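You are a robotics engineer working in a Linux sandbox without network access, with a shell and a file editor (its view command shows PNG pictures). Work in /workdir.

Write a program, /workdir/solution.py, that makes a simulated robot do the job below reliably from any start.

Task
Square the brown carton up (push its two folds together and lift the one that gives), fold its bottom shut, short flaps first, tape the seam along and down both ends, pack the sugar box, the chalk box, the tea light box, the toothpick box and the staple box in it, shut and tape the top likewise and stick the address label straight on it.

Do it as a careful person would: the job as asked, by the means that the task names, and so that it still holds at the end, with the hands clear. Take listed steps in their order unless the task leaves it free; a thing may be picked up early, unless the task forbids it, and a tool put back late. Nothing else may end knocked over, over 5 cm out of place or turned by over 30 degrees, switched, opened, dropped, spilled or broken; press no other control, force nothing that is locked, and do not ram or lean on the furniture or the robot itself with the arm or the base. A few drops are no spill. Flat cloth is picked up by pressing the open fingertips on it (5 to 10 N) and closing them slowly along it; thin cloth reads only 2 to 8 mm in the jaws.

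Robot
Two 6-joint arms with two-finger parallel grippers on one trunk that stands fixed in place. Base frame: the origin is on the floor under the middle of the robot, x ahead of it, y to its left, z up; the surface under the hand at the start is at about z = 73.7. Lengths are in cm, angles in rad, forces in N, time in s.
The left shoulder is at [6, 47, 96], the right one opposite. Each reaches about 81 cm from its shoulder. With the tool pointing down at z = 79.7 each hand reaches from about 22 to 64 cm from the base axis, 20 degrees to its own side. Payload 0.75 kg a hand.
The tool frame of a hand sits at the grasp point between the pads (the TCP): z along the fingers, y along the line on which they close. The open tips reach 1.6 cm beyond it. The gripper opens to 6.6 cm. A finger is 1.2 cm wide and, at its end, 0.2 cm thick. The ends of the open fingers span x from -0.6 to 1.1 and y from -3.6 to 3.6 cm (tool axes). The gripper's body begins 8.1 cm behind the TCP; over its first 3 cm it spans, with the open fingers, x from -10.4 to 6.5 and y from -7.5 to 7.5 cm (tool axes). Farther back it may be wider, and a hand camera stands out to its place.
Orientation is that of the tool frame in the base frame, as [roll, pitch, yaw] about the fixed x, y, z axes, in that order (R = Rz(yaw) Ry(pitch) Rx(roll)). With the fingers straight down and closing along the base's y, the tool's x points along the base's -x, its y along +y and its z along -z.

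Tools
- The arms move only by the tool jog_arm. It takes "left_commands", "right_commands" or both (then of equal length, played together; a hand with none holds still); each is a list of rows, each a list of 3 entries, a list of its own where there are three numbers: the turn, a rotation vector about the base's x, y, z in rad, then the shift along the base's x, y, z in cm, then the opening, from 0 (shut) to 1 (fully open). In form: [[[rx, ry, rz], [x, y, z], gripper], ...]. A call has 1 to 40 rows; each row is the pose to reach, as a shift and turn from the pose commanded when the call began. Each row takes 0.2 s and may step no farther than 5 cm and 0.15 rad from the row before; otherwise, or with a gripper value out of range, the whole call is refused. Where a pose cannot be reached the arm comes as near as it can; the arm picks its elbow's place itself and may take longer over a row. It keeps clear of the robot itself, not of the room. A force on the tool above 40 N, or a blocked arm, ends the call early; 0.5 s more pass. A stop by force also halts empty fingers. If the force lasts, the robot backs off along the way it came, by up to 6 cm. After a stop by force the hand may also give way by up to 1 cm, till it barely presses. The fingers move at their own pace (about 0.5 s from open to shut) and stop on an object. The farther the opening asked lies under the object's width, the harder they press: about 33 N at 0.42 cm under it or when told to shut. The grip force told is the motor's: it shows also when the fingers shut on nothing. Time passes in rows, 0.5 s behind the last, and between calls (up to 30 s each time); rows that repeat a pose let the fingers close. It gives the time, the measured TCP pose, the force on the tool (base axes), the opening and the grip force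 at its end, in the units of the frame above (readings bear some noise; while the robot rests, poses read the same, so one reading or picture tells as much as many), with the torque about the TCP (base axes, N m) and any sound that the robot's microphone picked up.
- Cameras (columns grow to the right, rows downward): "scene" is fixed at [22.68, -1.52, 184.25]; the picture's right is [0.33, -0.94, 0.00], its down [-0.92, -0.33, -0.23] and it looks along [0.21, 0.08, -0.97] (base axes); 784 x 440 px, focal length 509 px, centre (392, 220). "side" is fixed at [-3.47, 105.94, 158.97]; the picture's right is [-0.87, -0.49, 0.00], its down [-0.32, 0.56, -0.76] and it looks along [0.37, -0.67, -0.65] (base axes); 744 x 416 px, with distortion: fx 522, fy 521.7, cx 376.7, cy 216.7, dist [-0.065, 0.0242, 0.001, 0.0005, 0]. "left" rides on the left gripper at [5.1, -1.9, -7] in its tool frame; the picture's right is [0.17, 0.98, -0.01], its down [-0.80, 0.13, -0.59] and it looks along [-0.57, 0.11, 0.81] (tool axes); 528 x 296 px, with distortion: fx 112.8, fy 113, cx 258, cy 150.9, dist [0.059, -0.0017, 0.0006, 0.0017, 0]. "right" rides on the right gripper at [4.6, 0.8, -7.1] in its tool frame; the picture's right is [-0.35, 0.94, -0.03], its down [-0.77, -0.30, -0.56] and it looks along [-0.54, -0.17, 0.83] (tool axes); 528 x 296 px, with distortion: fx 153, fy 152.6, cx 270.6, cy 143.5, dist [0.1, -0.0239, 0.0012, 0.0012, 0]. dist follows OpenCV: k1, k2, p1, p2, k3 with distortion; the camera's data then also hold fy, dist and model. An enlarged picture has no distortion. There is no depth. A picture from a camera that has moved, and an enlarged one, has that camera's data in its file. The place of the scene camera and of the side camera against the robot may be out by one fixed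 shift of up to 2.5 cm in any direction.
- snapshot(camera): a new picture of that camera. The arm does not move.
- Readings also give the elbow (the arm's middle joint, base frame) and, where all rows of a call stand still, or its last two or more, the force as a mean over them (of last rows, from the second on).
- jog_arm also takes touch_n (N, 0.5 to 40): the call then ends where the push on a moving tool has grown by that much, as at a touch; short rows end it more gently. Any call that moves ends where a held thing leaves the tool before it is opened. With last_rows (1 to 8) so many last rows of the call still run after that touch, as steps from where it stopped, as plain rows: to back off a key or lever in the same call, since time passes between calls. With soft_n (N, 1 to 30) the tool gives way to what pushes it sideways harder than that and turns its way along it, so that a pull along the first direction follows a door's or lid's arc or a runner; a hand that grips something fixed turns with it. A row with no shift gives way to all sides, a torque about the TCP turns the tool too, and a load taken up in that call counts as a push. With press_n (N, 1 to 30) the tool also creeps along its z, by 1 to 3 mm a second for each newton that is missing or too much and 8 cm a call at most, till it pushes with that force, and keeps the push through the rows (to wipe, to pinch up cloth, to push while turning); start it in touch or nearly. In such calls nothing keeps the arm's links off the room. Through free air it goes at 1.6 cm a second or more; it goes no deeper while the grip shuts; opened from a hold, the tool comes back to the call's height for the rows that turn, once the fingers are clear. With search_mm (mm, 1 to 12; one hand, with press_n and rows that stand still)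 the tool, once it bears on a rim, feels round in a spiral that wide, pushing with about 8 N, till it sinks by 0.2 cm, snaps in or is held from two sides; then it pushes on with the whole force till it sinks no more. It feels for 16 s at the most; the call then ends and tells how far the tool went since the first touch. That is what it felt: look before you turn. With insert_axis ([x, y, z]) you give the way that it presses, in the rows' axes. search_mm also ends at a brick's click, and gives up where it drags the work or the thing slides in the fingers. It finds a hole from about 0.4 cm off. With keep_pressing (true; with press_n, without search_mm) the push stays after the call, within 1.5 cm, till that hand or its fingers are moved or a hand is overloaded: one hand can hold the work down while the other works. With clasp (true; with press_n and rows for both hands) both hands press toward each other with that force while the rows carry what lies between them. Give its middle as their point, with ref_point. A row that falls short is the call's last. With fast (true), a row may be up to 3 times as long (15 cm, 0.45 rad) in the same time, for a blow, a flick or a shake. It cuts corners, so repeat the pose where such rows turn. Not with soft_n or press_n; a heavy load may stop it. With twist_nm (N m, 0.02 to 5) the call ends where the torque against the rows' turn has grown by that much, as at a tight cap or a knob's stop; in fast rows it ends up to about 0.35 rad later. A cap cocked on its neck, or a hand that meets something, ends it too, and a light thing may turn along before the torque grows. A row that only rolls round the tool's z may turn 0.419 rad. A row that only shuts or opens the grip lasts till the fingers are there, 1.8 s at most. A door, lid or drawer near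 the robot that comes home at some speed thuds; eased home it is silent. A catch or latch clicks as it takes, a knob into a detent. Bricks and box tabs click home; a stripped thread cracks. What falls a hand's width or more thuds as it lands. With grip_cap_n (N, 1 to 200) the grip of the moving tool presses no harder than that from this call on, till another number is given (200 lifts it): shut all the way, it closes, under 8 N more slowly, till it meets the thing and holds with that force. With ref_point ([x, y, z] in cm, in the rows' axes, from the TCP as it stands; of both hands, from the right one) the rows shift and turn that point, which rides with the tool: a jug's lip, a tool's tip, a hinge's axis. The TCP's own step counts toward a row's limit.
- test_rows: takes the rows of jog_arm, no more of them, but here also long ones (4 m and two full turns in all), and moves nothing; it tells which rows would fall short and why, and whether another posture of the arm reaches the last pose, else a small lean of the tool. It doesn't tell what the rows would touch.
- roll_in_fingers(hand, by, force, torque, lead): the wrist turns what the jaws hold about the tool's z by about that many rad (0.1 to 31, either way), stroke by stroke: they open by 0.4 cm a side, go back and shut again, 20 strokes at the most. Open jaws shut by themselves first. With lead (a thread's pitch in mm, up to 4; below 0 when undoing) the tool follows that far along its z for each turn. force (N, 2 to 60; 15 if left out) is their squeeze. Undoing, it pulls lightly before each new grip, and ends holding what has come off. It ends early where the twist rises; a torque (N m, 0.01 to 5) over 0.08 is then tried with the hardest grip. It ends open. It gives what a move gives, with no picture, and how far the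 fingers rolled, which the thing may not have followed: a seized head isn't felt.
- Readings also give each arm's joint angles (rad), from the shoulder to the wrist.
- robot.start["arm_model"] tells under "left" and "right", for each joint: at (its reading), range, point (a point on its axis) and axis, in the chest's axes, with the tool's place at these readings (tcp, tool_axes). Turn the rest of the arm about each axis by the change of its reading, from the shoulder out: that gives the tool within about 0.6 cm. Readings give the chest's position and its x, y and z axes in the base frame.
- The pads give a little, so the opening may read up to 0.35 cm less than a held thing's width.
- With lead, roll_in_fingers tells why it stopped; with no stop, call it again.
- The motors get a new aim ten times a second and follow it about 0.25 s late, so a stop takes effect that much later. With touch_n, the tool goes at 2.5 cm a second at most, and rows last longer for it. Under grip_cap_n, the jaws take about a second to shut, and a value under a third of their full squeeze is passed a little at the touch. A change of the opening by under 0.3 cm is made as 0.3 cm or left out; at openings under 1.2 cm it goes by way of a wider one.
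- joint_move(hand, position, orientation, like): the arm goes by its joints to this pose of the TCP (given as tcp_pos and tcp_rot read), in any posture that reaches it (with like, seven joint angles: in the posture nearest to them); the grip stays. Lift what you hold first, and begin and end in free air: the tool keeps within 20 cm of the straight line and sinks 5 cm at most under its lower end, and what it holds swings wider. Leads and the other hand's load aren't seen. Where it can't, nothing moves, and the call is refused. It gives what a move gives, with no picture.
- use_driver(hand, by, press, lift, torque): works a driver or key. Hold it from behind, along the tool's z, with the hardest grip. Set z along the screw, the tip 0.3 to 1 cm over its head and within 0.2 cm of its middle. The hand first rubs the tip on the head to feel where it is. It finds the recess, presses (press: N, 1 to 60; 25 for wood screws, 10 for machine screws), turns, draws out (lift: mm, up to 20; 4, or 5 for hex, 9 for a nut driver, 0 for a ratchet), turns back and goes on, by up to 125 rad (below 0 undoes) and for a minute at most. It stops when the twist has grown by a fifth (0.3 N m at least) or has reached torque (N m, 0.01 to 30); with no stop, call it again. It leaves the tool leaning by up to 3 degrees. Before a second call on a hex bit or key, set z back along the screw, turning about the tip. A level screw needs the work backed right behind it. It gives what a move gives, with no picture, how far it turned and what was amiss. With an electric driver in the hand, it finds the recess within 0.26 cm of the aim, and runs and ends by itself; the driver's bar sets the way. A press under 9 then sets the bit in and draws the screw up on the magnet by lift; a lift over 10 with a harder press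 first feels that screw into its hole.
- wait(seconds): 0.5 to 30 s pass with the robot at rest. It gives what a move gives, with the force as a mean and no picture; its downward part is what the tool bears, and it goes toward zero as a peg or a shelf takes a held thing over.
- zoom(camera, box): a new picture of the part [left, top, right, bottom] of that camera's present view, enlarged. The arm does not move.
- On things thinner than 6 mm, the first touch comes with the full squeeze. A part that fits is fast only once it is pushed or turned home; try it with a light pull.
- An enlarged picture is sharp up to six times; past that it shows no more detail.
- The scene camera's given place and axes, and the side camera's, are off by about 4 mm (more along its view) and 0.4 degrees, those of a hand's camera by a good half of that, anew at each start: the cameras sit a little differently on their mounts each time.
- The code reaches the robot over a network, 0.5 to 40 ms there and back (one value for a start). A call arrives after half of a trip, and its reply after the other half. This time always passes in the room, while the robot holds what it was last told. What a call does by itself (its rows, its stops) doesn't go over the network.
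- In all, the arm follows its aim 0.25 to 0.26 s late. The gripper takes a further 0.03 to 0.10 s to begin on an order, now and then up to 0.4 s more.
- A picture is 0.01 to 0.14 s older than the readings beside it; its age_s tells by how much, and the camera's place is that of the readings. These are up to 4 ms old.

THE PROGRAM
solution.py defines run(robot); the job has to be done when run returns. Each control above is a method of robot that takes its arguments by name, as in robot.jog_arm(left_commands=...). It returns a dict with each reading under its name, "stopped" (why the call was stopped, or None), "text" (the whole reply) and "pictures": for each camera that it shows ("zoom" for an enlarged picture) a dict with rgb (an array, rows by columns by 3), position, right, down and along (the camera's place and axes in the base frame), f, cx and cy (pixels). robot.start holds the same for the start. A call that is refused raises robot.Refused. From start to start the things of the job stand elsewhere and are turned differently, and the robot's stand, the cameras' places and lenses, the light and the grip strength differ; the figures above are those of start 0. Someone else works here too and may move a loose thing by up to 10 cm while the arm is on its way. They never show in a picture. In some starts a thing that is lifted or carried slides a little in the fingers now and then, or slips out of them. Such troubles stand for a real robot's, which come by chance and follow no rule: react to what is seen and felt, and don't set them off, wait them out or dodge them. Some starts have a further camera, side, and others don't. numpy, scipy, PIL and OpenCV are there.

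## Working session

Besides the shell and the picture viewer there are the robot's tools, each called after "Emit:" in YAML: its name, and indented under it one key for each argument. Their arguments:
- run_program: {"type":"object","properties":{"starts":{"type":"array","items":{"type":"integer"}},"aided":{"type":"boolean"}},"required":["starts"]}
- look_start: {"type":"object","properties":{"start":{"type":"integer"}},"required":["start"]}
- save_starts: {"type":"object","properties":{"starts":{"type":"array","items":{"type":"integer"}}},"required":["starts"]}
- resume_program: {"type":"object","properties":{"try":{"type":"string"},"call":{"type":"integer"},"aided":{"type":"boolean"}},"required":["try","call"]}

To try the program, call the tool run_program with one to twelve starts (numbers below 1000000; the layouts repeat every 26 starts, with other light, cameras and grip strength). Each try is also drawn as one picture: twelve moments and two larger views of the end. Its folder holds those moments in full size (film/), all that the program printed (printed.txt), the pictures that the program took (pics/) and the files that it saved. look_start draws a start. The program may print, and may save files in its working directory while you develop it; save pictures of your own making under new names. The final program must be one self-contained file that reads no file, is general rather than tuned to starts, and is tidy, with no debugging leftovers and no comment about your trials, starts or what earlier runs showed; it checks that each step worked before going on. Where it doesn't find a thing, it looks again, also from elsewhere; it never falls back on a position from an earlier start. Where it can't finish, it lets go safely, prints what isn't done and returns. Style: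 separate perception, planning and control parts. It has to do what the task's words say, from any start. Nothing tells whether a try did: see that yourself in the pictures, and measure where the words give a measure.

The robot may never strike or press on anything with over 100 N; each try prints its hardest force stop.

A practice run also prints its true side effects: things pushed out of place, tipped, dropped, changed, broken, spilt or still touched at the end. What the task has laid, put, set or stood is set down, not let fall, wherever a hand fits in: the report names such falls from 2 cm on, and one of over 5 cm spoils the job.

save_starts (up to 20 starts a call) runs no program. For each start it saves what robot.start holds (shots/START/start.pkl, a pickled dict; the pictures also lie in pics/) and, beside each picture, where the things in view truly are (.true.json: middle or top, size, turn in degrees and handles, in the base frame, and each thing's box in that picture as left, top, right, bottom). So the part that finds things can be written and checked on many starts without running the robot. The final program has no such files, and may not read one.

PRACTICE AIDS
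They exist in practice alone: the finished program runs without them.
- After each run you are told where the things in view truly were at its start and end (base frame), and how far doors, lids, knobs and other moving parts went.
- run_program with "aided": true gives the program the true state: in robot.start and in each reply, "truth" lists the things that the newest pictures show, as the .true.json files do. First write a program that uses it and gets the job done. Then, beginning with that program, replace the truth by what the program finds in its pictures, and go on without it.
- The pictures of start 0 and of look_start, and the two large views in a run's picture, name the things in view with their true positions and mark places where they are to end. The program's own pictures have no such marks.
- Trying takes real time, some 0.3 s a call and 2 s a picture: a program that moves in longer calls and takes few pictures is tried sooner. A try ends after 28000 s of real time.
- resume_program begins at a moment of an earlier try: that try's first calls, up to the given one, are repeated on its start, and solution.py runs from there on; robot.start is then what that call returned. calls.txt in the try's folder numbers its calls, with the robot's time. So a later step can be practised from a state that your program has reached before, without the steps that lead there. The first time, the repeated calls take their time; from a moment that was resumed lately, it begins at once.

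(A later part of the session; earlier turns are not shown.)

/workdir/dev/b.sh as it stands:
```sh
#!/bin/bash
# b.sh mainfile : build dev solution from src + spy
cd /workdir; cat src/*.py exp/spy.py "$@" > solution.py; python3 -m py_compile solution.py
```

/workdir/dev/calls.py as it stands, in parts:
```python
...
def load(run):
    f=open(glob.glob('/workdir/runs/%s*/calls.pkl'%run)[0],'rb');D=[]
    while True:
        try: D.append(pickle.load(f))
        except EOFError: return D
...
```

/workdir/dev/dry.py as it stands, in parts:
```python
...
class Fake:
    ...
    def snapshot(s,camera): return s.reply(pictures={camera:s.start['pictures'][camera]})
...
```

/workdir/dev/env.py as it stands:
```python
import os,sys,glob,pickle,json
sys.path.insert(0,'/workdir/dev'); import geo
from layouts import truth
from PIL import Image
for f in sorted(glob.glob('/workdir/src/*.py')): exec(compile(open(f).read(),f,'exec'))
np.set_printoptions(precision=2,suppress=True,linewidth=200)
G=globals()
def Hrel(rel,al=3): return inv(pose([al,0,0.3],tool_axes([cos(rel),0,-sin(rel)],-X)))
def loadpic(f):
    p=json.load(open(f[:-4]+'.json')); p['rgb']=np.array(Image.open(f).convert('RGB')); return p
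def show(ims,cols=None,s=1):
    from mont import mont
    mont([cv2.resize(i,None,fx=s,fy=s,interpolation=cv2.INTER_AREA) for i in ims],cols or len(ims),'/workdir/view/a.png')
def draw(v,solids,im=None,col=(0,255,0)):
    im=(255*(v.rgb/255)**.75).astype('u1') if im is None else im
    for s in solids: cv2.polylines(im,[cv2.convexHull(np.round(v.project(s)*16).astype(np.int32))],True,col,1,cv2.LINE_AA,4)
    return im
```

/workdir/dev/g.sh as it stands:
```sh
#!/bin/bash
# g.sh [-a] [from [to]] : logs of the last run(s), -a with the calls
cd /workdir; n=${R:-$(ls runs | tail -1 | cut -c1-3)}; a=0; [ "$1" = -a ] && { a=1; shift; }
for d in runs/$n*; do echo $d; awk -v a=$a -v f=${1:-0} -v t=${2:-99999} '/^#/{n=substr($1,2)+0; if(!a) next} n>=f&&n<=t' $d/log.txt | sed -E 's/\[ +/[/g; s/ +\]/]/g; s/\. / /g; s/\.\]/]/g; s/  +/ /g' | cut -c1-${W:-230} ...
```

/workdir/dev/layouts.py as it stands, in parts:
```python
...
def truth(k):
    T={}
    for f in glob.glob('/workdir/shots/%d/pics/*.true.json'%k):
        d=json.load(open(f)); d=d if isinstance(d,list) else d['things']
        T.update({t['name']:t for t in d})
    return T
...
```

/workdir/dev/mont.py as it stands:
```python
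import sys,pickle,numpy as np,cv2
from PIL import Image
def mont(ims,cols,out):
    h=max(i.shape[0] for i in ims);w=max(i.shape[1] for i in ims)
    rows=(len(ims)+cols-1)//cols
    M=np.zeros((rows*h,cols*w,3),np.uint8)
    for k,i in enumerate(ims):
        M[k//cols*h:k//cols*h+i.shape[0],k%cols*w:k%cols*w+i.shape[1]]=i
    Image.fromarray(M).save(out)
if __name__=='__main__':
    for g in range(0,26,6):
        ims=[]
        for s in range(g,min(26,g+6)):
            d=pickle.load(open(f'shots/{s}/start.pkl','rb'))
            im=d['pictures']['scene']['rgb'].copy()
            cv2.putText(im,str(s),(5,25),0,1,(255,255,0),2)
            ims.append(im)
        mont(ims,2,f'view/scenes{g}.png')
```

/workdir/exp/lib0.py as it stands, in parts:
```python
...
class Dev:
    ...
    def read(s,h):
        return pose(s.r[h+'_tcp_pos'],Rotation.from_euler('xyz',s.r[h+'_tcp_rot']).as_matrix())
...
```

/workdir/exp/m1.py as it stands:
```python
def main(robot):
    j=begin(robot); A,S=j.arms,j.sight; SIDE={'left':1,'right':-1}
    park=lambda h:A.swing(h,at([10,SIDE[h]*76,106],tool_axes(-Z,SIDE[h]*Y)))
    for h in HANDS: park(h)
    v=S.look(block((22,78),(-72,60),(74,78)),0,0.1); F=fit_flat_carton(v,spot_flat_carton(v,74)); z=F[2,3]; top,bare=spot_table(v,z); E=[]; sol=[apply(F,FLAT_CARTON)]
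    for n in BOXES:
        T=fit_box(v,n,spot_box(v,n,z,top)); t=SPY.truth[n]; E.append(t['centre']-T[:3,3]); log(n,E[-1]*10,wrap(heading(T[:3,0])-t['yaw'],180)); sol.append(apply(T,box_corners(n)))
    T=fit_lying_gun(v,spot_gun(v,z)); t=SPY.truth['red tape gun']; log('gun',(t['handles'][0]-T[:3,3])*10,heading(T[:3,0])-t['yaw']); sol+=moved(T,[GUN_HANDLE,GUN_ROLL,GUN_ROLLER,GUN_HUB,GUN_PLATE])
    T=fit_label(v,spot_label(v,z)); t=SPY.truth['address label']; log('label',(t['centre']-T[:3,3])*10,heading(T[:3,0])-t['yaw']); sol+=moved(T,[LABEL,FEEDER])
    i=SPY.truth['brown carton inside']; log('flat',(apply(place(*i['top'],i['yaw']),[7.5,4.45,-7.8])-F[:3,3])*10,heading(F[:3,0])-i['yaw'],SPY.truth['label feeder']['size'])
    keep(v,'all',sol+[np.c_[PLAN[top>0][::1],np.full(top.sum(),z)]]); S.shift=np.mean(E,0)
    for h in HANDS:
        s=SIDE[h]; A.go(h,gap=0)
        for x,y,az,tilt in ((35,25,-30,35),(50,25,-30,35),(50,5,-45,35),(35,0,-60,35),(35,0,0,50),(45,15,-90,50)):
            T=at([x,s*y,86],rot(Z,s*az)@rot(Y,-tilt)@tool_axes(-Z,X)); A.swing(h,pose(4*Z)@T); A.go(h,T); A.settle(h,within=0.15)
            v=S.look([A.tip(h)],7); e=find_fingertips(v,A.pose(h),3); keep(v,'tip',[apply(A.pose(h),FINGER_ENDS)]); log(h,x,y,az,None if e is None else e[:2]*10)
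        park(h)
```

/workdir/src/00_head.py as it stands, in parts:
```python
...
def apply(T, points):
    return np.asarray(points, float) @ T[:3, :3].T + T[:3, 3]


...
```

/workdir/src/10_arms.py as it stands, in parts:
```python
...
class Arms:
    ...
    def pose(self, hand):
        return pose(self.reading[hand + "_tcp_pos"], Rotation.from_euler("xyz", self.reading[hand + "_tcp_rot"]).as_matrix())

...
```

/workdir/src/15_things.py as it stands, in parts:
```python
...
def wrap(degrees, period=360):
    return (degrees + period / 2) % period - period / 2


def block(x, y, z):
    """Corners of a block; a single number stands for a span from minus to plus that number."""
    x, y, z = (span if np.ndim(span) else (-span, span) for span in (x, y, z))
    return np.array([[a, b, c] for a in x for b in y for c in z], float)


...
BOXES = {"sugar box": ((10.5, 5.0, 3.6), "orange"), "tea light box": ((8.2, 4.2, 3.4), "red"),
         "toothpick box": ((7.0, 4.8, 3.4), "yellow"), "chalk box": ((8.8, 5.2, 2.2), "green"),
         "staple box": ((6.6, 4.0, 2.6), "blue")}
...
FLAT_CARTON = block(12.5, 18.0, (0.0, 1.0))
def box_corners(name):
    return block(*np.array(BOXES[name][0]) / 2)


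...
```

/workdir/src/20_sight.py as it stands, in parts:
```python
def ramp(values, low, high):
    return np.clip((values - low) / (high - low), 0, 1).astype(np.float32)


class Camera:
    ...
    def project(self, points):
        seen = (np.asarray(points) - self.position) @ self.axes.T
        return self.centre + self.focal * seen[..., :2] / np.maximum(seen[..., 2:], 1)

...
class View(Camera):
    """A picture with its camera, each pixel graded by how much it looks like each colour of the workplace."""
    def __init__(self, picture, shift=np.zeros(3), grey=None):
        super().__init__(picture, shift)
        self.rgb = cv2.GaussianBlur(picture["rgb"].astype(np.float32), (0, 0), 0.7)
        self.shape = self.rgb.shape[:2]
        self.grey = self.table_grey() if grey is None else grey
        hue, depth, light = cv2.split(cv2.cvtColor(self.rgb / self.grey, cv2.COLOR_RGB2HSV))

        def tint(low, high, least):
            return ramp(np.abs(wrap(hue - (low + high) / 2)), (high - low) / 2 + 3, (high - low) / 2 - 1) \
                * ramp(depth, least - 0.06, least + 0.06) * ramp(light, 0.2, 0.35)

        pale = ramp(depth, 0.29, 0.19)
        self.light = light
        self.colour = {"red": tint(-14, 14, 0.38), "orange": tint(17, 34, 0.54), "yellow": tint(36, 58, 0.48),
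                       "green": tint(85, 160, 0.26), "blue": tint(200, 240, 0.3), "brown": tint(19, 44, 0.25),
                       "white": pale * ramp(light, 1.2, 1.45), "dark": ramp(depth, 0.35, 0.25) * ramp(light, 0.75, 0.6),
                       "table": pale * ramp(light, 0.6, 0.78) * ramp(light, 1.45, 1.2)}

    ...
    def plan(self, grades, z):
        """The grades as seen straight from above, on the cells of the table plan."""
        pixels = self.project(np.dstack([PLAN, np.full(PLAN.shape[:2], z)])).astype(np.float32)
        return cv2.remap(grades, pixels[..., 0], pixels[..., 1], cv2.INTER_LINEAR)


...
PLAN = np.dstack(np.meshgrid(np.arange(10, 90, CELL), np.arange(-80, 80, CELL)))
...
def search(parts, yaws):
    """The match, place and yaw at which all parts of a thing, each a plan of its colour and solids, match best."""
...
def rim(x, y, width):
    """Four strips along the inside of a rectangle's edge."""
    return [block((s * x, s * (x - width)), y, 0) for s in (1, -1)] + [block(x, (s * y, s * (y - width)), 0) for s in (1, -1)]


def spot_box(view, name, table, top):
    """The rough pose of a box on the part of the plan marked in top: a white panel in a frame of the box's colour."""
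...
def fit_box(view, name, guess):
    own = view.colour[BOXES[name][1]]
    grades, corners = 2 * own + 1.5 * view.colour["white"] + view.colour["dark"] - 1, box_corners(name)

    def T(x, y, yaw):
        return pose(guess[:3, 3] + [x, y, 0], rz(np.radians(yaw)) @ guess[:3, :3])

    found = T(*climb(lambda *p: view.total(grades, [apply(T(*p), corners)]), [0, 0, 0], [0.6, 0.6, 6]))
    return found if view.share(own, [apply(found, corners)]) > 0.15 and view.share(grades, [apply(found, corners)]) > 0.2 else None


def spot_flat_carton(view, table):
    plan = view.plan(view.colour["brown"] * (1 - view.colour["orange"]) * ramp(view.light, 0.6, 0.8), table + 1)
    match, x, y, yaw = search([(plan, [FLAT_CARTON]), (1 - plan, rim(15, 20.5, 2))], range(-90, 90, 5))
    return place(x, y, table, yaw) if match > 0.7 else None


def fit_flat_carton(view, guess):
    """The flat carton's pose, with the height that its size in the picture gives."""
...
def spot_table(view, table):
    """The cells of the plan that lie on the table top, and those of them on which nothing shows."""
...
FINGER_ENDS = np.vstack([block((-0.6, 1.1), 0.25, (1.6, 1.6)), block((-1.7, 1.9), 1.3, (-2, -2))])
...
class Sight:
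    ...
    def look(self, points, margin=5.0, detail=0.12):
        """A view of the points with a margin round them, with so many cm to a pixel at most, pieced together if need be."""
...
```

```bash
cd /workdir && for f in exp/sq.py exp/e14.py exp/turn.py exp/fold.py exp/gun.py exp/e24.py exp/e25.py exp/e28.py exp/e30.py; do echo "#### $f"; cat $f; done
```

```text
#### exp/sq.py
cs=lambda th:np.cos(np.radians(th)); sn=lambda th:np.sin(np.radians(th))
OFF={'left':TIP,'right':TIP+[0,-3.3,0]}
def ctip(d,h): return apply(d.pose(h),OFF[h])
def waist(d,h,cm):
    S=SHOULDER[h]; a=-SIDE[h]*cm/(d.tip(h)[0]-S[0])
    return pose(S,rz(a))@pose(-S)@d.aim[h]
def touch_folds(d,zr=0.85):
    F=d.v['F']=flat_frame(d); Fy=F[:3,1]
    H=lambda h,y,z:F@at([0 if h=='left' else 1.8,y,z],rot(X,-27 if h=='left' else 15)@tool_axes(-Z,X),OFF[h])
    for h in ('right','left'): d.swing(h,H(h,SIDE[h]*18.9,10))
    d.move(**{h:H(h,SIDE[h]*18.9,0.6) for h in HANDS},gap={'left':0},hold=1)
    z0={}
    for _ in range(8):
        todo=[h for h in HANDS if h not in z0]
        if not todo: break
        d.move(**{h:pose(-0.35*Z)@d.aim[h] for h in todo})
        for h in todo:
            if d.reading[h+'_force'][2]>7: z0[h]=ctip(d,h)[2]
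    log('z0',{h:z-F[2,3] for h,z in z0.items()})
    want=z0['right']+zr
    d.move(H('left',18.9,z0['left']-F[2,3]-0.2),H('right',-18.9,want-F[2,3]-0.35),speed=2)
    for _ in range(10):
        e=want-ctip(d,'right')[2]
        if e<0.06: break
        d.shift('right',Z*max(0.1,0.7*e))
    d.drag['right']*=0
    d.go('right',waist(d,'right',2.6),speed=2)
    log('heights',{h:ctip(d,h)[2]-z0[h] for h in HANDS})
    d.v['A']={h:at(ctip(d,h),H(h,0,0)[:3,:3],OFF[h]) for h in HANDS}
def folds(d,th,be):
    F=d.v['F'];A=d.v['A'];Fy=F[:3,1];o={}
    for h,(y,z) in (('left',(21*cs(be)-21,21*sn(be)-0.15)),('right',(15-15*cs(th-be),15*sn(th-be)-0.52))):
        t=np.clip(3.5*z-3,0,48) if h=='left' else be+np.clip(z-4,0,5)
        o[h]=at(apply(A[h],OFF[h])+Fy*y+Z*z,rot(F[:3,0],-SIDE[h]*t)@A[h][:3,:3],OFF[h])
    return o
def squeeze(d,ths,f,beta,speed=4):
    P=[folds(d,th,beta(th)) for th in ths]; u=unit(apply(P[-1]['right'],OFF['right'])-apply(P[-1]['left'],TIP))
    d.move(**{h:[p[h] for p in P] for h in HANDS},push={'left':u*f,'right':-u*f},speed=speed); d.state('%d'%ths[-1])
#### exp/e14.py
def run(robot):
    d=Dev(robot); touch_folds(d); d.ck('touch'); F=d.v['F']
    beta=lambda th:max(0,(th-25)*0.6)
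    see=lambda n:d.see(n,apply(F,[0,0,12]),50,('side',))
    squeeze(d,[2],6,beta); squeeze(d,[6],18,beta); squeeze(d,[14,22],18,beta,3); squeeze(d,[30],4,beta)
    if d.truth['brown carton left wall']['now']<10: return
    squeeze(d,[40,50,60],2,beta); see('60')
    squeeze(d,[70,80,90],1,beta); see('90'); d.ck('90')
    squeeze(d,[100,110,120],1,beta); see('120'); d.ck('120')
    squeeze(d,[130,140,150],1,beta); see('150'); d.ck('150')
    beta=lambda th:15+(th-100)*1.2
    squeeze(d,[140,130,120],0.5,beta); see('120')
    squeeze(d,[110,100],0,beta); see('100')
    d.move(**{h:pose(F[:3,1]*SIDE[h]*6)@d.aim[h] for h in HANDS},speed=3,hold=3); see('free'); d.ck('free')
#### exp/turn.py
def flap_grip(h,pitch,splay=0,back=0,x=3):
    s=SIDE[h]; R=tool_axes([-sn(pitch),0,-cs(pitch)],X)
    return pose([0,s*10.5,4.65],rot(X,-s*splay))@at(np.array([x,s*0.2,4.8])-back*R[:,2],R)
def reach(d,h,path):
    m=posture_margin(h,[blend(d.aim[h],path[0],s) for s in np.linspace(0,1,12)]+path,d.joints(h)); log(h,'margin %.2f'%m,'%.2f'%best_posture(h,path)[0])
    if m<0.05: d.swing(h,path[0],path[1:])
def both(f): return {h:f(h) for h in HANDS}
def stand(d,C0,foot=12.65,pitch=38,splay=15):
    z=C0[2,3]; C1=pose([35,0,z]); C2=pose([36,0.5,z+foot],rot(Z,45))
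    K=lambda ph,up:blend(C0,C1,ph/90)@pose([0,0,7.9*cs(ph)+foot*sn(ph)+up],rot(Y,ph-90))
    turn=both(lambda h:[K(ph,2)@flap_grip(h,pitch,splay*ph/90) for ph in range(0,91,15)])
    d.move(**both(lambda h:pose(10*Z)@d.aim[h]))
    pre=both(lambda h:K(0,0)@flap_grip(h,pitch,0,7))
    out=both(lambda h:pose(C0[:3,1]*SIDE[h]*10+8*Z)@pre[h])
    for h in HANDS: reach(d,h,[out[h],pre[h]]+turn[h])
    d.move(**both(lambda h:[out[h],pre[h]]),gap=both(lambda h:4.5))
    d.move(**both(lambda h:K(0,0)@flap_grip(h,pitch)),speed=6); d.state()
    d.move(gap=both(lambda h:0),hold=4)
    d.move(**turn,speed=8)
    K1=K(90,0.5)
    d.move(**both(lambda h:K1@flap_grip(h,pitch,splay)),speed=3); d.state()
    d.move(gap=both(lambda h:3.5),hold=3)
    G=lambda h,up=0:pose(up*Z)@flap_grip(h,-15,5,x=1)
    d.move(**both(lambda h:K1@G(h)),speed=6); d.state()
    d.move(gap=both(lambda h:0),hold=4)
    d.move(**both(lambda h:[blend(K1,pose(0.5*Z)@C2,s)@G(h,u) for s,u in ((0,1.5),(.33,1.5),(.66,1.5),(1,1.5),(1,0.2))]),speed=8); d.state()
    d.move(gap=both(lambda h:3),hold=3)
    d.move(**both(lambda h:C2@G(h,4.5)),speed=6); d.state('stood')
def prong(h,C,x,z,out=0,back=20):
    s=SIDE[h]; return C@at([x,s*(11.1+out),z],rot(Y,-back)@rot(X,-s*30)@tool_axes(-Z,X))
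def clasp_push(C,f): return both(lambda h:-SIDE[h]*f*C[:3,1])
def lay_down(d,K,table,F=3.5):
    C0=pose([*K[:2,3],table],K[:3,:3]); C1=pose([42,0,table])
    for h in HANDS: by_joints(d,h,prong(h,C0,-5,24,3))
    d.move(**both(lambda h:prong(h,C0,-5,11,2.5)),gap=both(lambda h:0),speed=10); d.settle(*HANDS)
    d.move(**both(lambda h:prong(h,C0,-5,11,-0.4)),push=clasp_push(C0,F),speed=3); d.state()
    d.move(**both(lambda h:[prong(h,C0,x,z,-0.4) for x,z in ((-4,14),(-2,17),(-2,19))]),speed=4); d.state(); d.see('t',K[:3,3],50,('side',),True)
    d.move(**both(lambda h:[prong(h,blend(C0,C1,s),-2*(1-s),19,-0.4) for s in (.25,.5,.75,1)]),push=clasp_push(C1,F),speed=6)
    d.move(**both(lambda h:prong(h,C1,0,12.9,-0.4)),speed=4); d.state()
    d.move(**both(lambda h:prong(h,C1,0,12.9,3)),push=clasp_push(C1,0),speed=4); d.see('t',K[:3,3],50,('side',))
#### exp/fold.py
def carton(d):
    if FAKE: return pose([36.5,1,85.85],rot(Z,45))
    c=d.truth['brown carton']; R=rot(Z,c['yaw']+90)
    return pose(c['centre'],R)@pose([7.7,0,0])
def short_push(h,a,r=5.0,off=0.4):
    s=SIDE[h]; R=rot(Y,np.interp(a,[40,100],[-18,0]))@rot(X,-s*np.interp(a,[0,40,90,135],[12,20,20,6]))@tool_axes(-Z,[cs(35),s*sn(35),0])
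    return at([0,s*(10.5-r*sn(a)+off*cs(a)),4.65+r*cs(a)+off*sn(a)],R)
def fold_short(d,K):
    P=lambda h,a,up=0:K@pose(up*Z)@short_push(h,a)
    d.move(**both(lambda h:[P(h,-20,4.5),P(h,-20)]),gap=both(lambda h:0),speed=8)
    for seq in ((0,20,40),(60,80,100),(120,135)):
        a=seq[-1]; d.move(**both(lambda h:[P(h,a) for a in seq]),push=both(lambda h:-3*(SIDE[h]*cs(a)*K[:3,1]+sn(a)*Z)),speed=8); d.state(a)
    d.raw('wait',seconds=4)
    d.move(**both(lambda h:[P(h,a) for a in (120,90)]),push=both(lambda h:0*Z),speed=8)
    d.move(**both(lambda h:[P(h,60),P(h,20,5)]),speed=8); d.state('back'); d.ck('short')
def far_grip(a,back=0,up=0):
    R=tool_axes([0,-cs(15),-sn(15)],-Z)
    return pose([7.5,0,5.05+up],rot(Y,-a))@at([0.2,7.8+back,5.8],R)
def near_push(a,r=5.6,off=0.2):
    le=np.interp(a,[10,65],[18,35])
    R=rot(Z,-45)@tool_axes([0,sn(le),-cs(le)],-Z); sg=-np.sign(R[0,1])
    return at([-(7.5-r*sn(a)+off*cs(a)),8.5,5.05+r*cs(a)+off*sn(a)],R,[-0.6,3.3*sg,1.6])
def fold_long(d,K):
    G=lambda *a:K@far_grip(*a)
    S=lambda up:K@at([-0.8,0.95,3.3+up],rot(Y,np.interp(up,[3,8],[0,-15]))@rot(X,16)@tool_axes(-Z,X))
    d.shift('left',8*K[:3,1]); reach(d,'left',[G(0,8,4),G(0),G(20),G(40),G(60),G(80)])
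    d.move([G(0,8,4),G(0,5)],[S(10),S(8)],gap={'right':6.6,'left':5})
    d.go('left',G(0),speed=6); d.go('left',gap=0,hold=3)
    d.go('right',S(0),speed=6); d.state('span')
    d.go('left',[G(a) for a in (15,30,45)],speed=5); d.state()
    d.move([G(45),G(68)],[S(4),S(10)],speed=6); d.go('left',G(80)); d.state(); d.ck('far')
    fold_near(d,K)
def fold_near(d,K0):
    K=carton(d)
    P=lambda a,up=0:K@pose(up*Z)@near_push(a)
    G=lambda *a:K0@far_grip(*a)
    reach(d,'right',[P(-18,5),P(90)])
    d.go('right',[P(-18,5),P(-18)])
    for seq in ((0,20),(40,55),(68,80)):
        a=seq[-1]; N=6; x=K[:3,0]
        d.move(right=[P(a) for a in seq],push={'right':N*(cs(a)*x-sn(a)*Z),'left':-N*cs(a)*x},speed=5)
        d.state(a)
    d.move(gap={'left':1.5},push={'right':-9*Z,'left':0*Z},hold=2); d.state()
    d.go('left',G(78,6),speed=5); d.state()
    d.go('right',[P(85),P(90,-0.4)],speed=3,push=-18*Z); d.state()
    d.go('left',pose(8*Z+4*K[:3,0])@G(40,10)); d.raw('wait',seconds=12)
    d.go('right',[P(90,3),P(90,9)],speed=5,push=0*Z); d.see('rest',K[:3,3]+5*Z,40,('side',))
def hold_pose(up=0,y=7.5,le=45,az=-22): return at([0,y,5.25+up],rot(Z,az)@tool_axes([0,-sn(le),-cs(le)],-Z),[-0.6,0,1.6])
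def hold_flaps(d,K):
    P=lambda up:K@hold_pose(up)
    reach(d,'left',[P(9),P(0)])
    d.go('left',P(9),gap=6.6); d.go('left',P(2),speed=5,push=-8*Z); d.state()
    d.go('left',P(-0.4),speed=3,push=-18*Z); d.state('held')
def side_hold(up=0): return at([5.8,-1,5.3+up],tool_axes([-sn(42),0,-cs(42)],-Z),[-0.6,0,1.6])
#### exp/gun.py
GUN_MID=np.array([9.35,1.75,0]); ROLLER=np.array([23.55,-3.35,0])
def gun_pose(t,R0):
    def res(x):
        R=Rotation.from_rotvec(x[:3]).as_matrix()@R0; p=x[3:]
        yaw=np.degrees(np.arctan2(R[1,0],R[0,0])); h=np.hypot(R[0,0],R[1,0])
        ext=np.abs(R[2])@[30.7,12.5,5.8]
        return np.r_[p-t['handles'][0],p+R@GUN_MID-t['centre'],((yaw-t['yaw']+180)%360-180)*0.1*h*(h>0.4),0.1*(np.degrees(np.arccos(R[2,2]))-t['tilt']),0.7*(ext-np.diff(t['foot_top_z'])),x[:3]*0.05]
    x=optimize.least_squares(res,np.r_[0,0,0,t['handles'][0]]).x
    return pose(x[3:],Rotation.from_rotvec(x[:3]).as_matrix()@R0)
def gun_in_hand(d,keep=True):
    T=d.pose('right')
    if FAKE or 'red tape gun' not in d.fresh: log('  no gun truth'); return
    G=gun_pose(d.fresh['red tape gun'],(T@d.v['H'])[:3,:3]); H=inv(T)@G; Q=inv(carton(d))@G
    if keep: d.v['H']=H
    log('  gun',apply(inv(H),[0,0,0]).round(1),'rel %.0f twist %.0f'%(np.degrees(np.arccos(H[2,0])),-np.degrees(H[1,0])),'rollerK',apply(Q,ROLLER).round(1),'lean %.0f side %.0f yaw %.0f'%(np.degrees(np.arctan2(-Q[1,0],-Q[2,0])),np.degrees(Q[2,2]),np.degrees(Q[1,2])))
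    return Q
def gun_at(roller,lean,skew=0,cant=0):
    return at(roller,rot(Z,cant)@rot(Y,skew)@rot(X,-lean)@np.column_stack([-Z,-Y,-X]),ROLLER)
def pitched(az,p): return rot(Z,az)@rot(Y,-p)@tool_axes(-Z,X)
def pick_gun(d,along=4.3):
    g=d.v['g']=d.truth['red tape gun']; az=g['yaw']+180
    ax=rot(Z,g['yaw'])@X; p=np.array(g['handles'][0])+ax*along+0.2*Z; L=24.5-along
    R=pitched(az,0); up=[pose(p+ax*L*(1-cs(a))*0.5+Z*L*sn(a),pitched(az,min(a,20))) for a in (10,20,35,50,62)]
    d.shift('right',[0,-14,3]); reach(d,'right',[pose(p+[0,-8,24],R),pose(p,R)]+up)
    d.go('right',[pose(p+[0,-8,24],R),pose(p+[0,0,12],R),pose(p+[0,0,6],R)],gap=5.3)
    d.go('right',pose(p,R),speed=6)
    d.go('right',gap=0,hold=4)
    d.burden['right']=(3.0,np.array([6,0,2.])); d.v['H']=inv(pose(p,R))@pose(g['handles'][0],rot(Z,g['yaw']))
    q=np.array([42,-30,108.])
    def look(): d.see('up',q-8*Z,45,('right','scene')); gun_in_hand(d)
    d.go('right',up+[pose(q,pitched(az,20))],speed=8); look()
    d.go('right',[pose(q,pitched(a,b)) for a,b in ((100,20),(25,25))])
    d.swing('right',pose(q,pitched(25,80)))
    d.go('right',pose(q+[3,1,6],pitched(25,120)),hold=2); look()
class Taper:
    def __init__(s,d): s.d=d; s.K=carton(d); d.v.setdefault('off',np.zeros(3))
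    def W(s,p,l): return pose(-s.d.v['off'])@s.K@gun_at([0,*p],l,s.d.v.get("skew",0),s.d.v.get("cant",0))@inv(s.d.v['H'])
    def look(s,keep=False,cams=('scene',),n='q',y=-8):
        d=s.d; d.see(n,apply(s.K,[0,y,6]),32,cams,True); Q=gun_in_hand(d,keep)
        if keep and Q is not None:
            H=d.v['H']; H[:3,3]=-H[:3,:3]@[4,0,0.3]; d.contact['right']=apply(H,ROLLER)
            d.v['off']=apply(carton(d)@Q,ROLLER)-apply(d.aim['right']@H,ROLLER); log('  offK',s.K[:3,:3].T@d.v['off'])
        return Q
    def fine(s,ps):
        o=[s.d.v.get('at',ps[0])]
        for p in ps: o+=[tuple(q) for q in np.linspace(o[-1],p,int(abs(p[2]-o[-1][2])//9)+2)[1:].tolist()]
        s.d.v['at']=o[-1]; return o[1:]
    def step(s,ps,f=(0,0),**k):
        d=s.d; ps=s.fine(ps); d.go('right',[s.W(p[:2],p[2]) for p in ps],speed=4,turn=15,push=s.K[:3,:3]@[0,*f]); log('>',ps[-1],f); return s.look(**k)
def peek(d,t):
    K=t.K; d.go('right',[t.W((-12,14),0),t.W((-34,10),-15)])
    d.shift('left',9*Z,push=0*Z); d.see('t',K[:3,3]+5*Z,32,('side',))
    T=K@at([1,-21,8],rot(Z,-25)@tool_axes([0,-sn(55),-cs(55)],-Z)); T0=K@pose([0,8,16],(inv(K)@T)[:3,:3])
    reach(d,'left',[T0,T]); d.go('left',[T0,pose(5*Z)@blend(T0,T,0.8),T]); d.see('t',None,0,('left',))
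def hold2(up=0): return at([5.8,3,5.3+up],tool_axes([-.6,-.5,-.62],-Z),[-0.6,0,1.6])
def bear(d,h,force):
    for _ in range(8):
        miss=force-d.reading[h+'_force'][2]
        if miss<1 or FAKE: break
        d.shift(h,-Z*np.clip(miss*0.09,0.2,0.6))
R_HOLD=tool_axes([0,-sn(28),-cs(28)],Z)
def hold2(up=0): return at([5.8,4,5.3+up],rot(Y,40)@R_HOLD,[1.1,0,1.6])
def pusher(y,z): return at([0,y,z],R_HOLD,[-0.6,0,1.6])
def by_joints(d,h,T):
    q0=inverse(h,d.aim[h],d.joints(h)); q1=best_posture(h,[T])[1]
    n=int(np.abs(q1-q0).sum()/0.1)+2; qs=[q for q in np.linspace(q0,q1,n)[1:] if abs(q[4])>0.025]
    d.play({h:([forward(h,q)[0] for q in qs],[0*Z]*len(qs))},{}); log('joints',d.joints(h),q1)
def put_gun(d,along=4.3):
    g=d.v['g']; az=g['yaw']+180; ax=rot(Z,g['yaw'])@X; p=np.array(g['handles'][0])+ax*along+0.2*Z
    q=np.array([40,-32,110.])
    d.go('right',pose(q+4*Z,pitched(25,95))); by_joints(d,'right',pose(q,pitched(25,25)))
    d.go('right',[pose(q,pitched(100,20)),pose(q,pitched(az,20)),pose(p+22*Z+3*ax,pitched(az,-25))]); d.v['H']=inv(pose([along,0,0.2],tool_axes([cs(35),0,-sn(35)],-X)))
    d.see('t',p+12*Z,45,('side',),True); gun_in_hand(d)
    d.go('right',[pose(p+12*Z+3*ax,pitched(az,-25)),pose(p+6*Z,pitched(az,-25)),pose(p,pitched(az,-20))],speed=6)
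    d.go('right',gap=5.3,hold=3); d.burden['right']=(0.,TIP); d.contact['right']=TIP; d.shift('right',20*Z)
    d.see('t',p+5*Z,45,('side',),True); log('GUN',[d.truth['red tape gun'][k] for k in ('centre','yaw','tilt')],g['centre'],g['yaw'])
def yawed(d,cm,h='right'): return pose(SHOULDER[h],rz(-cm/65))@pose(-SHOULDER[h])
#### exp/e24.py
def main(robot):
    d=Dev(robot,('021',29)); z=d.v['F'][2,3]
    c=d.truth['brown carton']
    stand(d,pose(c['centre'][:2]+[z],rot(Z,c['yaw']+90))@pose([0,-1.0,0])); d.ck('stood')
    fold_short(d,carton(d)); fold_long(d,carton(d)); d.ck('rest'); d.see('all',[40,-10,80],70,('scene',)); log(d.truth['red tape gun'])
#### exp/e25.py
def main(robot):
    d=Dev(robot,('043',69)); K=carton(d)
    pick_gun(d); d.ck('gun')
    hold_flaps(d,K)
    W=lambda *a:K@gun_at(*a)@inv(d.v['H'])
    d.go('right',[W([0,-20,3],5),W([0,-14,1],5)],speed=8); d.see('pre',K[:3,3]+[5,-5,10],45,('right','side','scene')); gun_in_hand(d); d.ck('pre')
    if FAKE:
        for p,l in (([0,-12,1],5),([0,-12,6.6],5),([0,-6,6.6],20)): d.go('right',W(p,l)); print(d.joints('right'))
#### exp/e28.py
def main(robot):
    d=Dev(robot,('054',130)); t=Taper(d); V=dict(cams=('side',),n='t',y=8); K=t.K; d.v['at']=(-1,6.4,14)
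    t.step([(-0.5,8,8)])
    d.shift('left',5*Z,push=0*Z,speed=5); d.shift('left',14*K[:3,1]+4*Z)
    d.swing('left',K@pusher(18,12),[K@pusher(11,-1)])
    d.go('left',[K@pusher(13,-1),K@pusher(11,-1)],speed=8)
    S=pose(K[:3,:3]@[3,-15,0])
    d.move(S@d.aim['left'],S@d.aim['right'],speed=5); d.state('slid')
    K=t.K=S@K if FAKE else carton(d)
    d.go('left',[K@pusher(13,0),K@pusher(13,8)]); d.go('left',[K@hold2(3),K@hold2(1)],gap=0); d.go('left',K@hold2(-0.3),push=-15*Z,speed=4); bear(d,'left',15)
    t.step([(-0.5,7.4,10)],keep=True); d.ck('held')
    t.step([(-0.5,6.4,10)],(0,-7)); t.step([(10.3,6.4,10)],(0,-7))
    t.step([(11,7.6,14),(14,7,60),(13.6,5,80),(13.6,2.5,84)],**V); d.ck('side')
    for i in range(9):
        d.go('right',pose(SHOULDER['right'],rz(-0.9/65))@pose(-SHOULDER['right'])@d.aim['right']); t.look()
        if 'rip' in d.reading['text'] or FAKE: break
    t.look(**V); d.ck('stuck')
    d.shift('right',-1.5*Z,speed=3); t.look(**V); d.ck('down')
#### exp/e30.py
def main(robot):
    d=Dev(robot,('059',160)); t=Taper(d); V=dict(cams=('side',),n='t',y=8)
    if FAKE: t.K=pose([46.2,-7.7,85.8],rot(Z,48))
    K=t.K; d.v['at']=(12.5,2,98)
    t.step([(14,3,95),(14,1,80)])
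    for l in (60,48,38): t.step([(14,1,l)])
    d.v['skew']=0
    t.step([(17,2,38),(16,10,20),(10,11,0)],**V)
    d.shift('left',4*Z,push=0*Z,speed=5); d.shift('left',[-5,20,8]); d.ck('cut')
    put_gun(d); d.ck('put')
    lay_down(d,K,73.2); d.ck('lying')
```

```bash
cd /workdir && sed -i 's/\[2:8\]/[1:8]/' exp/spy.py && cat > /tmp/t.py <<'E'
exec(open('/workdir/dev/env.py').read())
ims=[]
for k in (21,):
    pic,sh,grey,tr,fr,rd=pickle.load(open(glob.glob('/workdir/runs/073_start%d/p0*.pkl'%k)[0],'rb'))
    v=View(pic,sh,grey); F=fit_flat_carton(v,spot_flat_carton(v,74)); z=F[2,3]; top,bare=spot_table(v,z); sol=[apply(F,FLAT_CARTON)]
    for n in BOXES:
        (length, width, height), colour = BOXES[n]
        own, white = (v.plan(v.colour[kind], z + height) * top for kind in (colour, "white"))
        print(n,search([(own, rim(length / 2, width / 2, 0.5)), (white, [block(length / 2 - 0.8, width / 2 - 0.8, 0)]),(1 - np.maximum(own, white), rim(length / 2 + 2, width / 2 + 2, 1))], range(0, 180, 10)))
        g=spot_box(v,n,z,top)
        if g is not None: sol.append(apply(fit_box(v,n,g),box_corners(n)))
    ims.append(draw(v,sol+[np.c_[PLAN[top>0],np.full(top.sum(),z)]])); print(v.shape)
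show(ims,s=0.75)
E
python3 /tmp/t.py
```

```text
sugar box (np.float32(0.82578033), np.float64(49.75), np.float64(11.5), 80)
tea light box (np.float32(0.75775224), np.float64(44.75), np.float64(26.0), 10)Traceback (most recent call last):
  File "/tmp/t.py", line 11, in <module>
    if g is not None: sol.append(apply(fit_box(v,n,g),box_corners(n)))
                                 ~~~~~^^^^^^^^^^^^^^^^^^^^^^^^^^^^^^^
  File "/workdir/src/00_head.py", line 34, in apply
    return np.asarray(points, float) @ T[:3, :3].T + T[:3, 3]
                                       ~^^^^^^^^
TypeError: 'NoneType' object is not subscriptable
```

View /workdir/view/a.png

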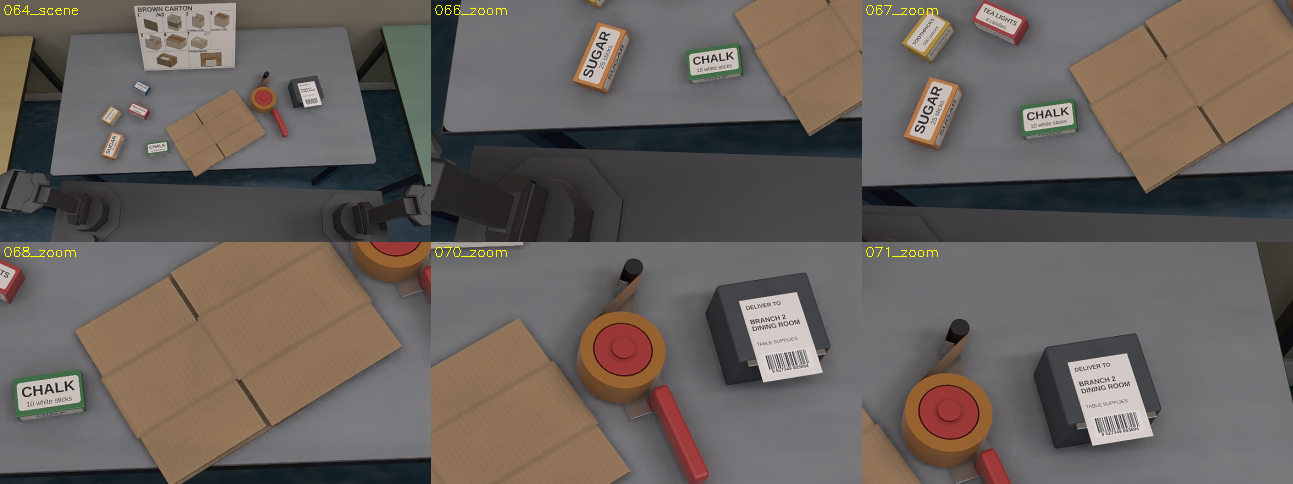

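```bash
cd /workdir && rm view/a.png; cat > /tmp/t.py <<'E'
exec(open('/workdir/dev/env.py').read())
pic,sh,grey,tr,fr,rd=pickle.load(open(glob.glob('/workdir/runs/073_start21/p0*.pkl')[0],'rb'))
v=View(pic,sh,grey); u,w=v.project([44.75,26,77]).astype(int); s=np.s_[w-80:w+80,u-80:u+80]
im=draw(v,[])[s]; g=lambda n:np.dstack([(255*v.colour[n][s]).astype('u1')]*3)
print(grey); show([im,g('red'),g('white'),g('dark')],s=1.5)
E
python3 /tmp/t.py
```

```text
[72.21 72.54 72.6 ]
```

View /workdir/view/a.png

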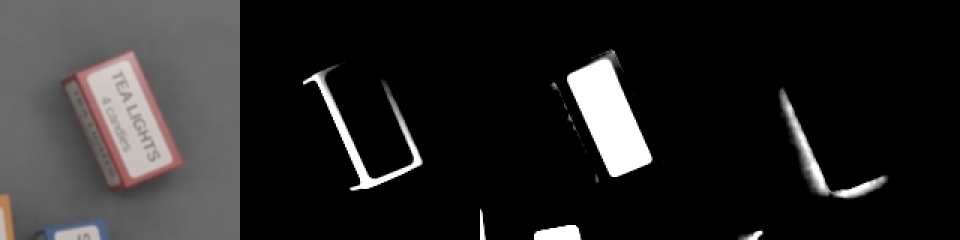

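```bash
cd /workdir && python3 - <<'E'
s=open('src/20_sight.py').read()
s=s.replace('''        def tint(low, high, least):
            return ramp(np.abs(wrap(hue - (low + high) / 2)), (high - low) / 2 + 3, (high - low) / 2 - 1) \\
                * ramp(depth, least - 0.06, least + 0.06) * ramp(light, 0.2, 0.35)

        pale = ramp(depth, 0.29, 0.19)''','''        def tint(low, high, least, strength=depth):
            return ramp(np.abs(wrap(hue - (low + high) / 2)), (high - low) / 2 + 3, (high - low) / 2 - 1) \\
                * ramp(strength, least - 0.06, least + 0.06) * ramp(light, 0.2, 0.35)

        pale, under_glare = ramp(depth, 0.29, 0.19), depth * np.maximum(light, 1)''')
s=s.replace('''"red": tint(-14, 14, 0.38), "orange"''','''"red": tint(-14, 14, 0.35, under_glare), "orange"''').replace('''"green": tint(85, 160, 0.26), "blue": tint(200, 240, 0.3), "brown"''','''"green": tint(85, 160, 0.26, under_glare), "blue": tint(200, 240, 0.3, under_glare), "brown"''').replace("[apply(found, corners)]) > 0.15 and","[apply(found, corners)]) > 0.08 and")
open('src/20_sight.py','w').write(s)
s=open('exp/m1.py').read()
s=s.replace("    v=S.look(block((22,78)","    SPY.snapshot(camera='scene')\n    v=S.look(block((22,78)").replace(",SPY.truth['label feeder']['size']",",SPY.truth.get('label feeder')")
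open('exp/m1.py','w').write(s)
E
dev/b.sh exp/m1.py
```

```text
(no output)
```

Emit:
run_program:
  starts: [8,18,21]
  aided: true

```text
start 8: the program ran to its end; ended at 7 s after 9 calls; force stops 0; side effects: none; picture: runs/074_start8/film.png
truly, at the start (base frame, cm): brown carton middle [35.6, 12.9, 73.4], turned -95.0 degrees; sugar box middle [36.2, 35.0, 75.0], turned 71.0 degrees; brown carton inside top [31.1, 13.2, 81.0], turned -95.0 degrees; chalk box middle [64.1, 14.6, 74.3], turned -6.0 degrees; tea light box middle [54.4, 24.1, 74.9], turned -22.0 degrees; toothpick box middle [67.4, 27.3, 74.9], turned 80.0 degrees; staple box middle [48.9, 48.4, 74.5], turned 83.0 degrees; address label middle [35.0, -40.8, 80.7], turned -79.0 degrees; brown carton back bottom flap middle [25.5, -1.4, 74.3], turned to 0.0 degrees (shut 90.0, open 0.0); brown carton back wall middle [34.4, -2.1, 74.3], turned to 178.0 degrees (shut 90.0, open 0.0); brown carton front bottom flap middle [26.7, 13.6, 73.4], turned to 0.0 degrees (shut 90.0, open 0.0); brown carton back top flap middle [43.3, -2.8, 74.3], turned to 0.0 degrees (shut 90.0, open 0.0); brown carton left bottom flap middle [27.3, 16.5, 74.0], turned to 0.0 degrees (shut 90.0, open 0.0); brown carton left wall middle [35.8, 15.9, 74.0], turned to 2.0 degrees (shut 90.0, open 0.0); brown carton front top flap middle [44.4, 12.2, 73.4], turned to 0.0 degrees (shut 90.0, open 0.0); brown carton left top flap middle [44.3, 15.2, 74.0], turned to 0.0 degrees (shut 90.0, open 0.0)
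truly, at the end (base frame, cm): brown carton middle [35.6, 12.9, 73.4], turned -95.0 degrees; sugar box middle [36.2, 35.0, 75.0], turned 71.0 degrees; brown carton inside top [31.1, 13.2, 81.0], turned -95.0 degrees; chalk box middle [64.1, 14.6, 74.3], turned -6.0 degrees; tea light box middle [54.4, 24.1, 74.9], turned -22.0 degrees; toothpick box middle [67.4, 27.3, 74.9], turned 80.0 degrees; staple box middle [48.9, 48.4, 74.5], turned 83.0 degrees; address label middle [35.0, -40.8, 80.7], turned -79.0 degrees
truly, parts that move: brown carton back bottom flap turns from 90 (shut) to 0 (open) degrees: 0 at the start, 0 to 0 on the way, 0 at the end; brown carton back wall turns from 90 (shut) to 0 (open) degrees: 178 at the start, 178 to 178 on the way, 178 at the end; brown carton front bottom flap turns from 90 (shut) to 0 (open) degrees: 0 at the start, 0 to 0 on the way, 0 at the end; brown carton back top flap turns from 90 (shut) to 0 (open) degrees: 0 at the start, 0 to 0 on the way, 0 at the end; brown carton left bottom flap turns from 90 (shut) to 0 (open) degrees: 0 at the start, 0 to 0 on the way, 0 at the end; brown carton left wall turns from 90 (shut) to 0 (open) degrees: 2 at the start, 2 to 2 on the way, 2 at the end; brown carton front top flap turns from 90 (shut) to 0 (open) degrees: 0 at the start, 0 to 0 on the way, 0 at the end; brown carton left top flap turns from 90 (shut) to 0 (open) degrees: 0 at the start, 0 to 0 on the way, 0 at the end

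start 18: the program ran to its end; ended at 70 s after 67 calls; force stops 0; side effects: none; picture: runs/074_start18/film.png
truly, at the start (base frame, cm): brown carton middle [46.1, 15.1, 74.1], turned -104.0 degrees; sugar box middle [58.1, 31.8, 75.7], turned 43.0 degrees; brown carton inside top [41.8, 16.2, 81.8], turned -104.0 degrees; chalk box middle [65.6, 15.1, 75.0], turned 61.0 degrees; tea light box middle [50.9, 48.5, 75.6], turned -110.0 degrees; toothpick box middle [45.1, 36.9, 75.6], turned 15.0 degrees; staple box middle [64.5, 41.4, 75.2], turned -37.0 degrees; address label middle [41.4, -36.5, 81.4], turned -104.0 degrees; brown carton back bottom flap middle [33.9, 2.7, 75.0], turned to 0.0 degrees (shut 90.0, open 0.0); brown carton back wall middle [42.5, 0.5, 75.0], turned to 178.0 degrees (shut 90.0, open 0.0); red tape gun middle [38.6, -18.1, 76.8], turned 13.0 degrees; brown carton front bottom flap middle [37.5, 17.2, 74.1], turned to 0.0 degrees (shut 90.0, open 0.0); brown carton back top flap middle [51.1, -1.6, 75.0], turned to 0.0 degrees (shut 90.0, open 0.0); brown carton left bottom flap middle [38.6, 20.1, 74.7], turned to 0.0 degrees (shut 90.0, open 0.0); brown carton left wall middle [46.9, 18.0, 74.7], turned to 2.0 degrees (shut 90.0, open 0.0); brown carton front top flap middle [54.8, 12.9, 74.1], turned to 0.0 degrees (shut 90.0, open 0.0)
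truly, at the end (base frame, cm): brown carton middle [46.1, 15.1, 74.1], turned -104.0 degrees; sugar box middle [58.1, 31.8, 75.7], turned 43.0 degrees; brown carton inside top [41.8, 16.2, 81.8], turned -104.0 degrees; chalk box middle [65.6, 15.1, 75.0], turned 61.0 degrees; tea light box middle [50.9, 48.5, 75.6], turned -110.0 degrees; toothpick box middle [45.1, 36.9, 75.6], turned 15.0 degrees; staple box middle [64.5, 41.4, 75.2], turned -37.0 degrees; address label middle [41.4, -36.5, 81.4], turned -104.0 degrees
truly, parts that move: brown carton back bottom flap turns from 90 (shut) to 0 (open) degrees: 0 at the start, 0 to 0 on the way, 0 at the end; brown carton back wall turns from 90 (shut) to 0 (open) degrees: 178 at the start, 178 to 178 on the way, 178 at the end; brown carton front bottom flap turns from 90 (shut) to 0 (open) degrees: 0 at the start, 0 to 0 on the way, 0 at the end; brown carton back top flap turns from 90 (shut) to 0 (open) degrees: 0 at the start, 0 to 0 on the way, 0 at the end; brown carton left bottom flap turns from 90 (shut) to 0 (open) degrees: 0 at the start, 0 to 0 on the way, 0 at the end; brown carton left wall turns from 90 (shut) to 0 (open) degrees: 2 at the start, 2 to 2 on the way, 2 at the end; brown carton front top flap turns from 90 (shut) to 0 (open) degrees: 0 at the start, 0 to 0 on the way, 0 at the end; brown carton left top flap turns from 90 (shut) to 0 (open) degrees: 0 at the start, 0 to 0 on the way, 0 at the end

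start 21: the program ran to its end; ended at 7 s after 7 calls; force stops 0; side effects: none; picture: runs/074_start21/film.png
truly, at the start (base frame, cm): sugar box middle [49.1, 11.1, 75.7], turned 82.0 degrees; brown carton inside top [45.0, -10.9, 81.7], turned -111.0 degrees; chalk box middle [58.6, 3.4, 75.0], turned -129.0 degrees; tea light box middle [44.2, 25.7, 75.6], turned 10.0 degrees; toothpick box middle [32.6, -6.5, 75.6], turned 31.0 degrees; staple box middle [53.4, 20.5, 75.2], turned -2.0 degrees; address label middle [36.5, -62.9, 81.4], turned -123.0 degrees; brown carton back bottom flap middle [35.4, -23.3, 75.0], turned to 0.0 degrees (shut 90.0, open 0.0); brown carton back wall middle [43.7, -26.5, 75.0], turned to 178.0 degrees (shut 90.0, open 0.0); brown carton left bottom flap middle [42.3, -6.6, 74.7], turned to 0.0 degrees (shut 90.0, open 0.0); brown carton front bottom flap middle [40.8, -9.3, 74.0], turned to 0.0 degrees (shut 90.0, open 0.0); brown carton left wall middle [50.2, -9.7, 74.7], turned to 2.0 degrees (shut 90.0, open 0.0); brown carton back top flap middle [51.9, -29.7, 75.0], turned to 0.0 degrees (shut 90.0, open 0.0); red tape gun middle [38.6, -46.0, 76.8], turned 31.0 degrees; brown carton front top flap middle [57.4, -15.7, 74.0], turned to 0.0 degrees (shut 90.0, open 0.0); brown carton left top flap middle [58.1, -12.8, 74.7], turned to 0.0 degrees (shut 90.0, open 0.0)
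truly, at the end (base frame, cm): sugar box middle [49.1, 11.1, 75.7], turned 82.0 degrees; brown carton inside top [45.0, -10.9, 81.7], turned -111.0 degrees; chalk box middle [58.6, 3.4, 75.0], turned -129.0 degrees; tea light box middle [44.2, 25.7, 75.6], turned 10.0 degrees; toothpick box middle [32.6, -6.5, 75.6], turned 31.0 degrees; staple box middle [53.4, 20.5, 75.2], turned -2.0 degrees; address label middle [36.5, -62.9, 81.4], turned -123.0 degrees; label feeder middle [38.7, -64.3, 77.6], turned -123.0 degrees
truly, parts that move: brown carton back bottom flap turns from 90 (shut) to 0 (open) degrees: 0 at the start, 0 to 0 on the way, 0 at the end; brown carton back wall turns from 90 (shut) to 0 (open) degrees: 178 at the start, 178 to 178 on the way, 178 at the end; brown carton left bottom flap turns from 90 (shut) to 0 (open) degrees: 0 at the start, 0 to 0 on the way, 0 at the end; brown carton front bottom flap turns from 90 (shut) to 0 (open) degrees: 0 at the start, 0 to 0 on the way, 0 at the end; brown carton left wall turns from 90 (shut) to 0 (open) degrees: 2 at the start, 2 to 2 on the way, 2 at the end; brown carton back top flap turns from 90 (shut) to 0 (open) degrees: 0 at the start, 0 to 0 on the way, 0 at the end; brown carton front top flap turns from 90 (shut) to 0 (open) degrees: 0 at the start, 0 to 0 on the way, 0 at the end; brown carton left top flap turns from 90 (shut) to 0 (open) degrees: 0 at the start, 0 to 0 on the way, 0 at the end
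```

```bash
cd /workdir && dev/g.sh | paste -sd'|' | sed 's/|runs/\nruns/g'; dev/v.py c=6 s=0.28 'v*tip'
```

```text
runs/074_start18|sugar box [1.8 8.9 -4.6] -0.5|tea light box [2.6 8.9 -4.6] 0.4|toothpick box [2.4 8.7 -4.6] 0.5|chalk box [0.1 8.3 -4.6] -0.6|staple box [2.8 8.4 -4.6] 0.8|gun [7.1 8.1 -4.6] -0.4|label [0.5 9.2 -5.1] 89.9|flat [2 9.7 -3.6] 90.4 None|left 35 25 -30 None|left 50 25 -30 [-2.2 -24.6]|left 50 5 -45 None|left 35 0 -60 None|left 35 0 0 [-4.1 -4.5]|left 45 15 -90 [8.1 -7.1]|right 35 25 -30 [-0.6 2.2]|right 50 25 -30 [-3.5 19]|right 50 5 -45 [-4.9 1.4]|right 35 0 -60 [-9.3 -12.6]|right 35 0 0 [0.5 4]|right 45 15 -90 [13 4.2]
runs/074_start21|sugar box [-6.5 -4.7 -10.8] 1.9|tea light box [-6 -3.9 -10.8] -0.1|FAIL [('main', 665), ('fit_box', 482), ('climb', 452), ('minimize', 772), ('_minimize_neldermead', 851), ('function_wrapper', 560), ('<lambda>', 452)] TypeError: 'NoneType' object is not subscriptable
runs/074_start8|sugar box [5.7 10.5 -1.3] -1.2|tea light box [7.5 7.6 -1.3] 1.7|toothpick box [7.8 8 -1.3] 1.2|chalk box [7.7 8.3 -1.3] 0.7|staple box [8.1 9.7 -1.3] 0.2|FAIL [('main', 666)] KeyError: 'red tape gun'
/workdir/runs/074_start8 0
```

```bash
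cd /workdir && cat > /tmp/t.py <<'E'
exec(open('/workdir/dev/env.py').read())
pic,sh,grey,tr,fr,rd=pickle.load(open(glob.glob('/workdir/runs/074_start21/p0*.pkl')[0],'rb'))
v=View(pic,sh,grey); u,w=v.project([32.6,-6.5,77]).astype(int); s=np.s_[w-100:w+100,u-100:u+100]
im=draw(v,[])[s]; g=lambda n:np.dstack([(255*v.colour[n][s]).astype('u1')]*3)
ims=[im,g('yellow')]
for f in sorted(glob.glob('/workdir/runs/074_start18/p0*.pkl'))[1:]:
    pic,sh,grey,tr,fr,rd=pickle.load(open(f,'rb')); v=View(pic,sh,grey); h='left' if rd['left_tcp_pos'][0]>20 else 'right'
    T=pose(rd[h+'_tcp_pos'],Rotation.from_euler('xyz',rd[h+'_tcp_rot']).as_matrix())
    ims.append(cv2.resize(draw(v,[apply(T,FINGER_ENDS)])[20:420,192:592],(200,200),interpolation=cv2.INTER_AREA))
show(ims,7)
E
python3 /tmp/t.py
```

```text
(no output)
```

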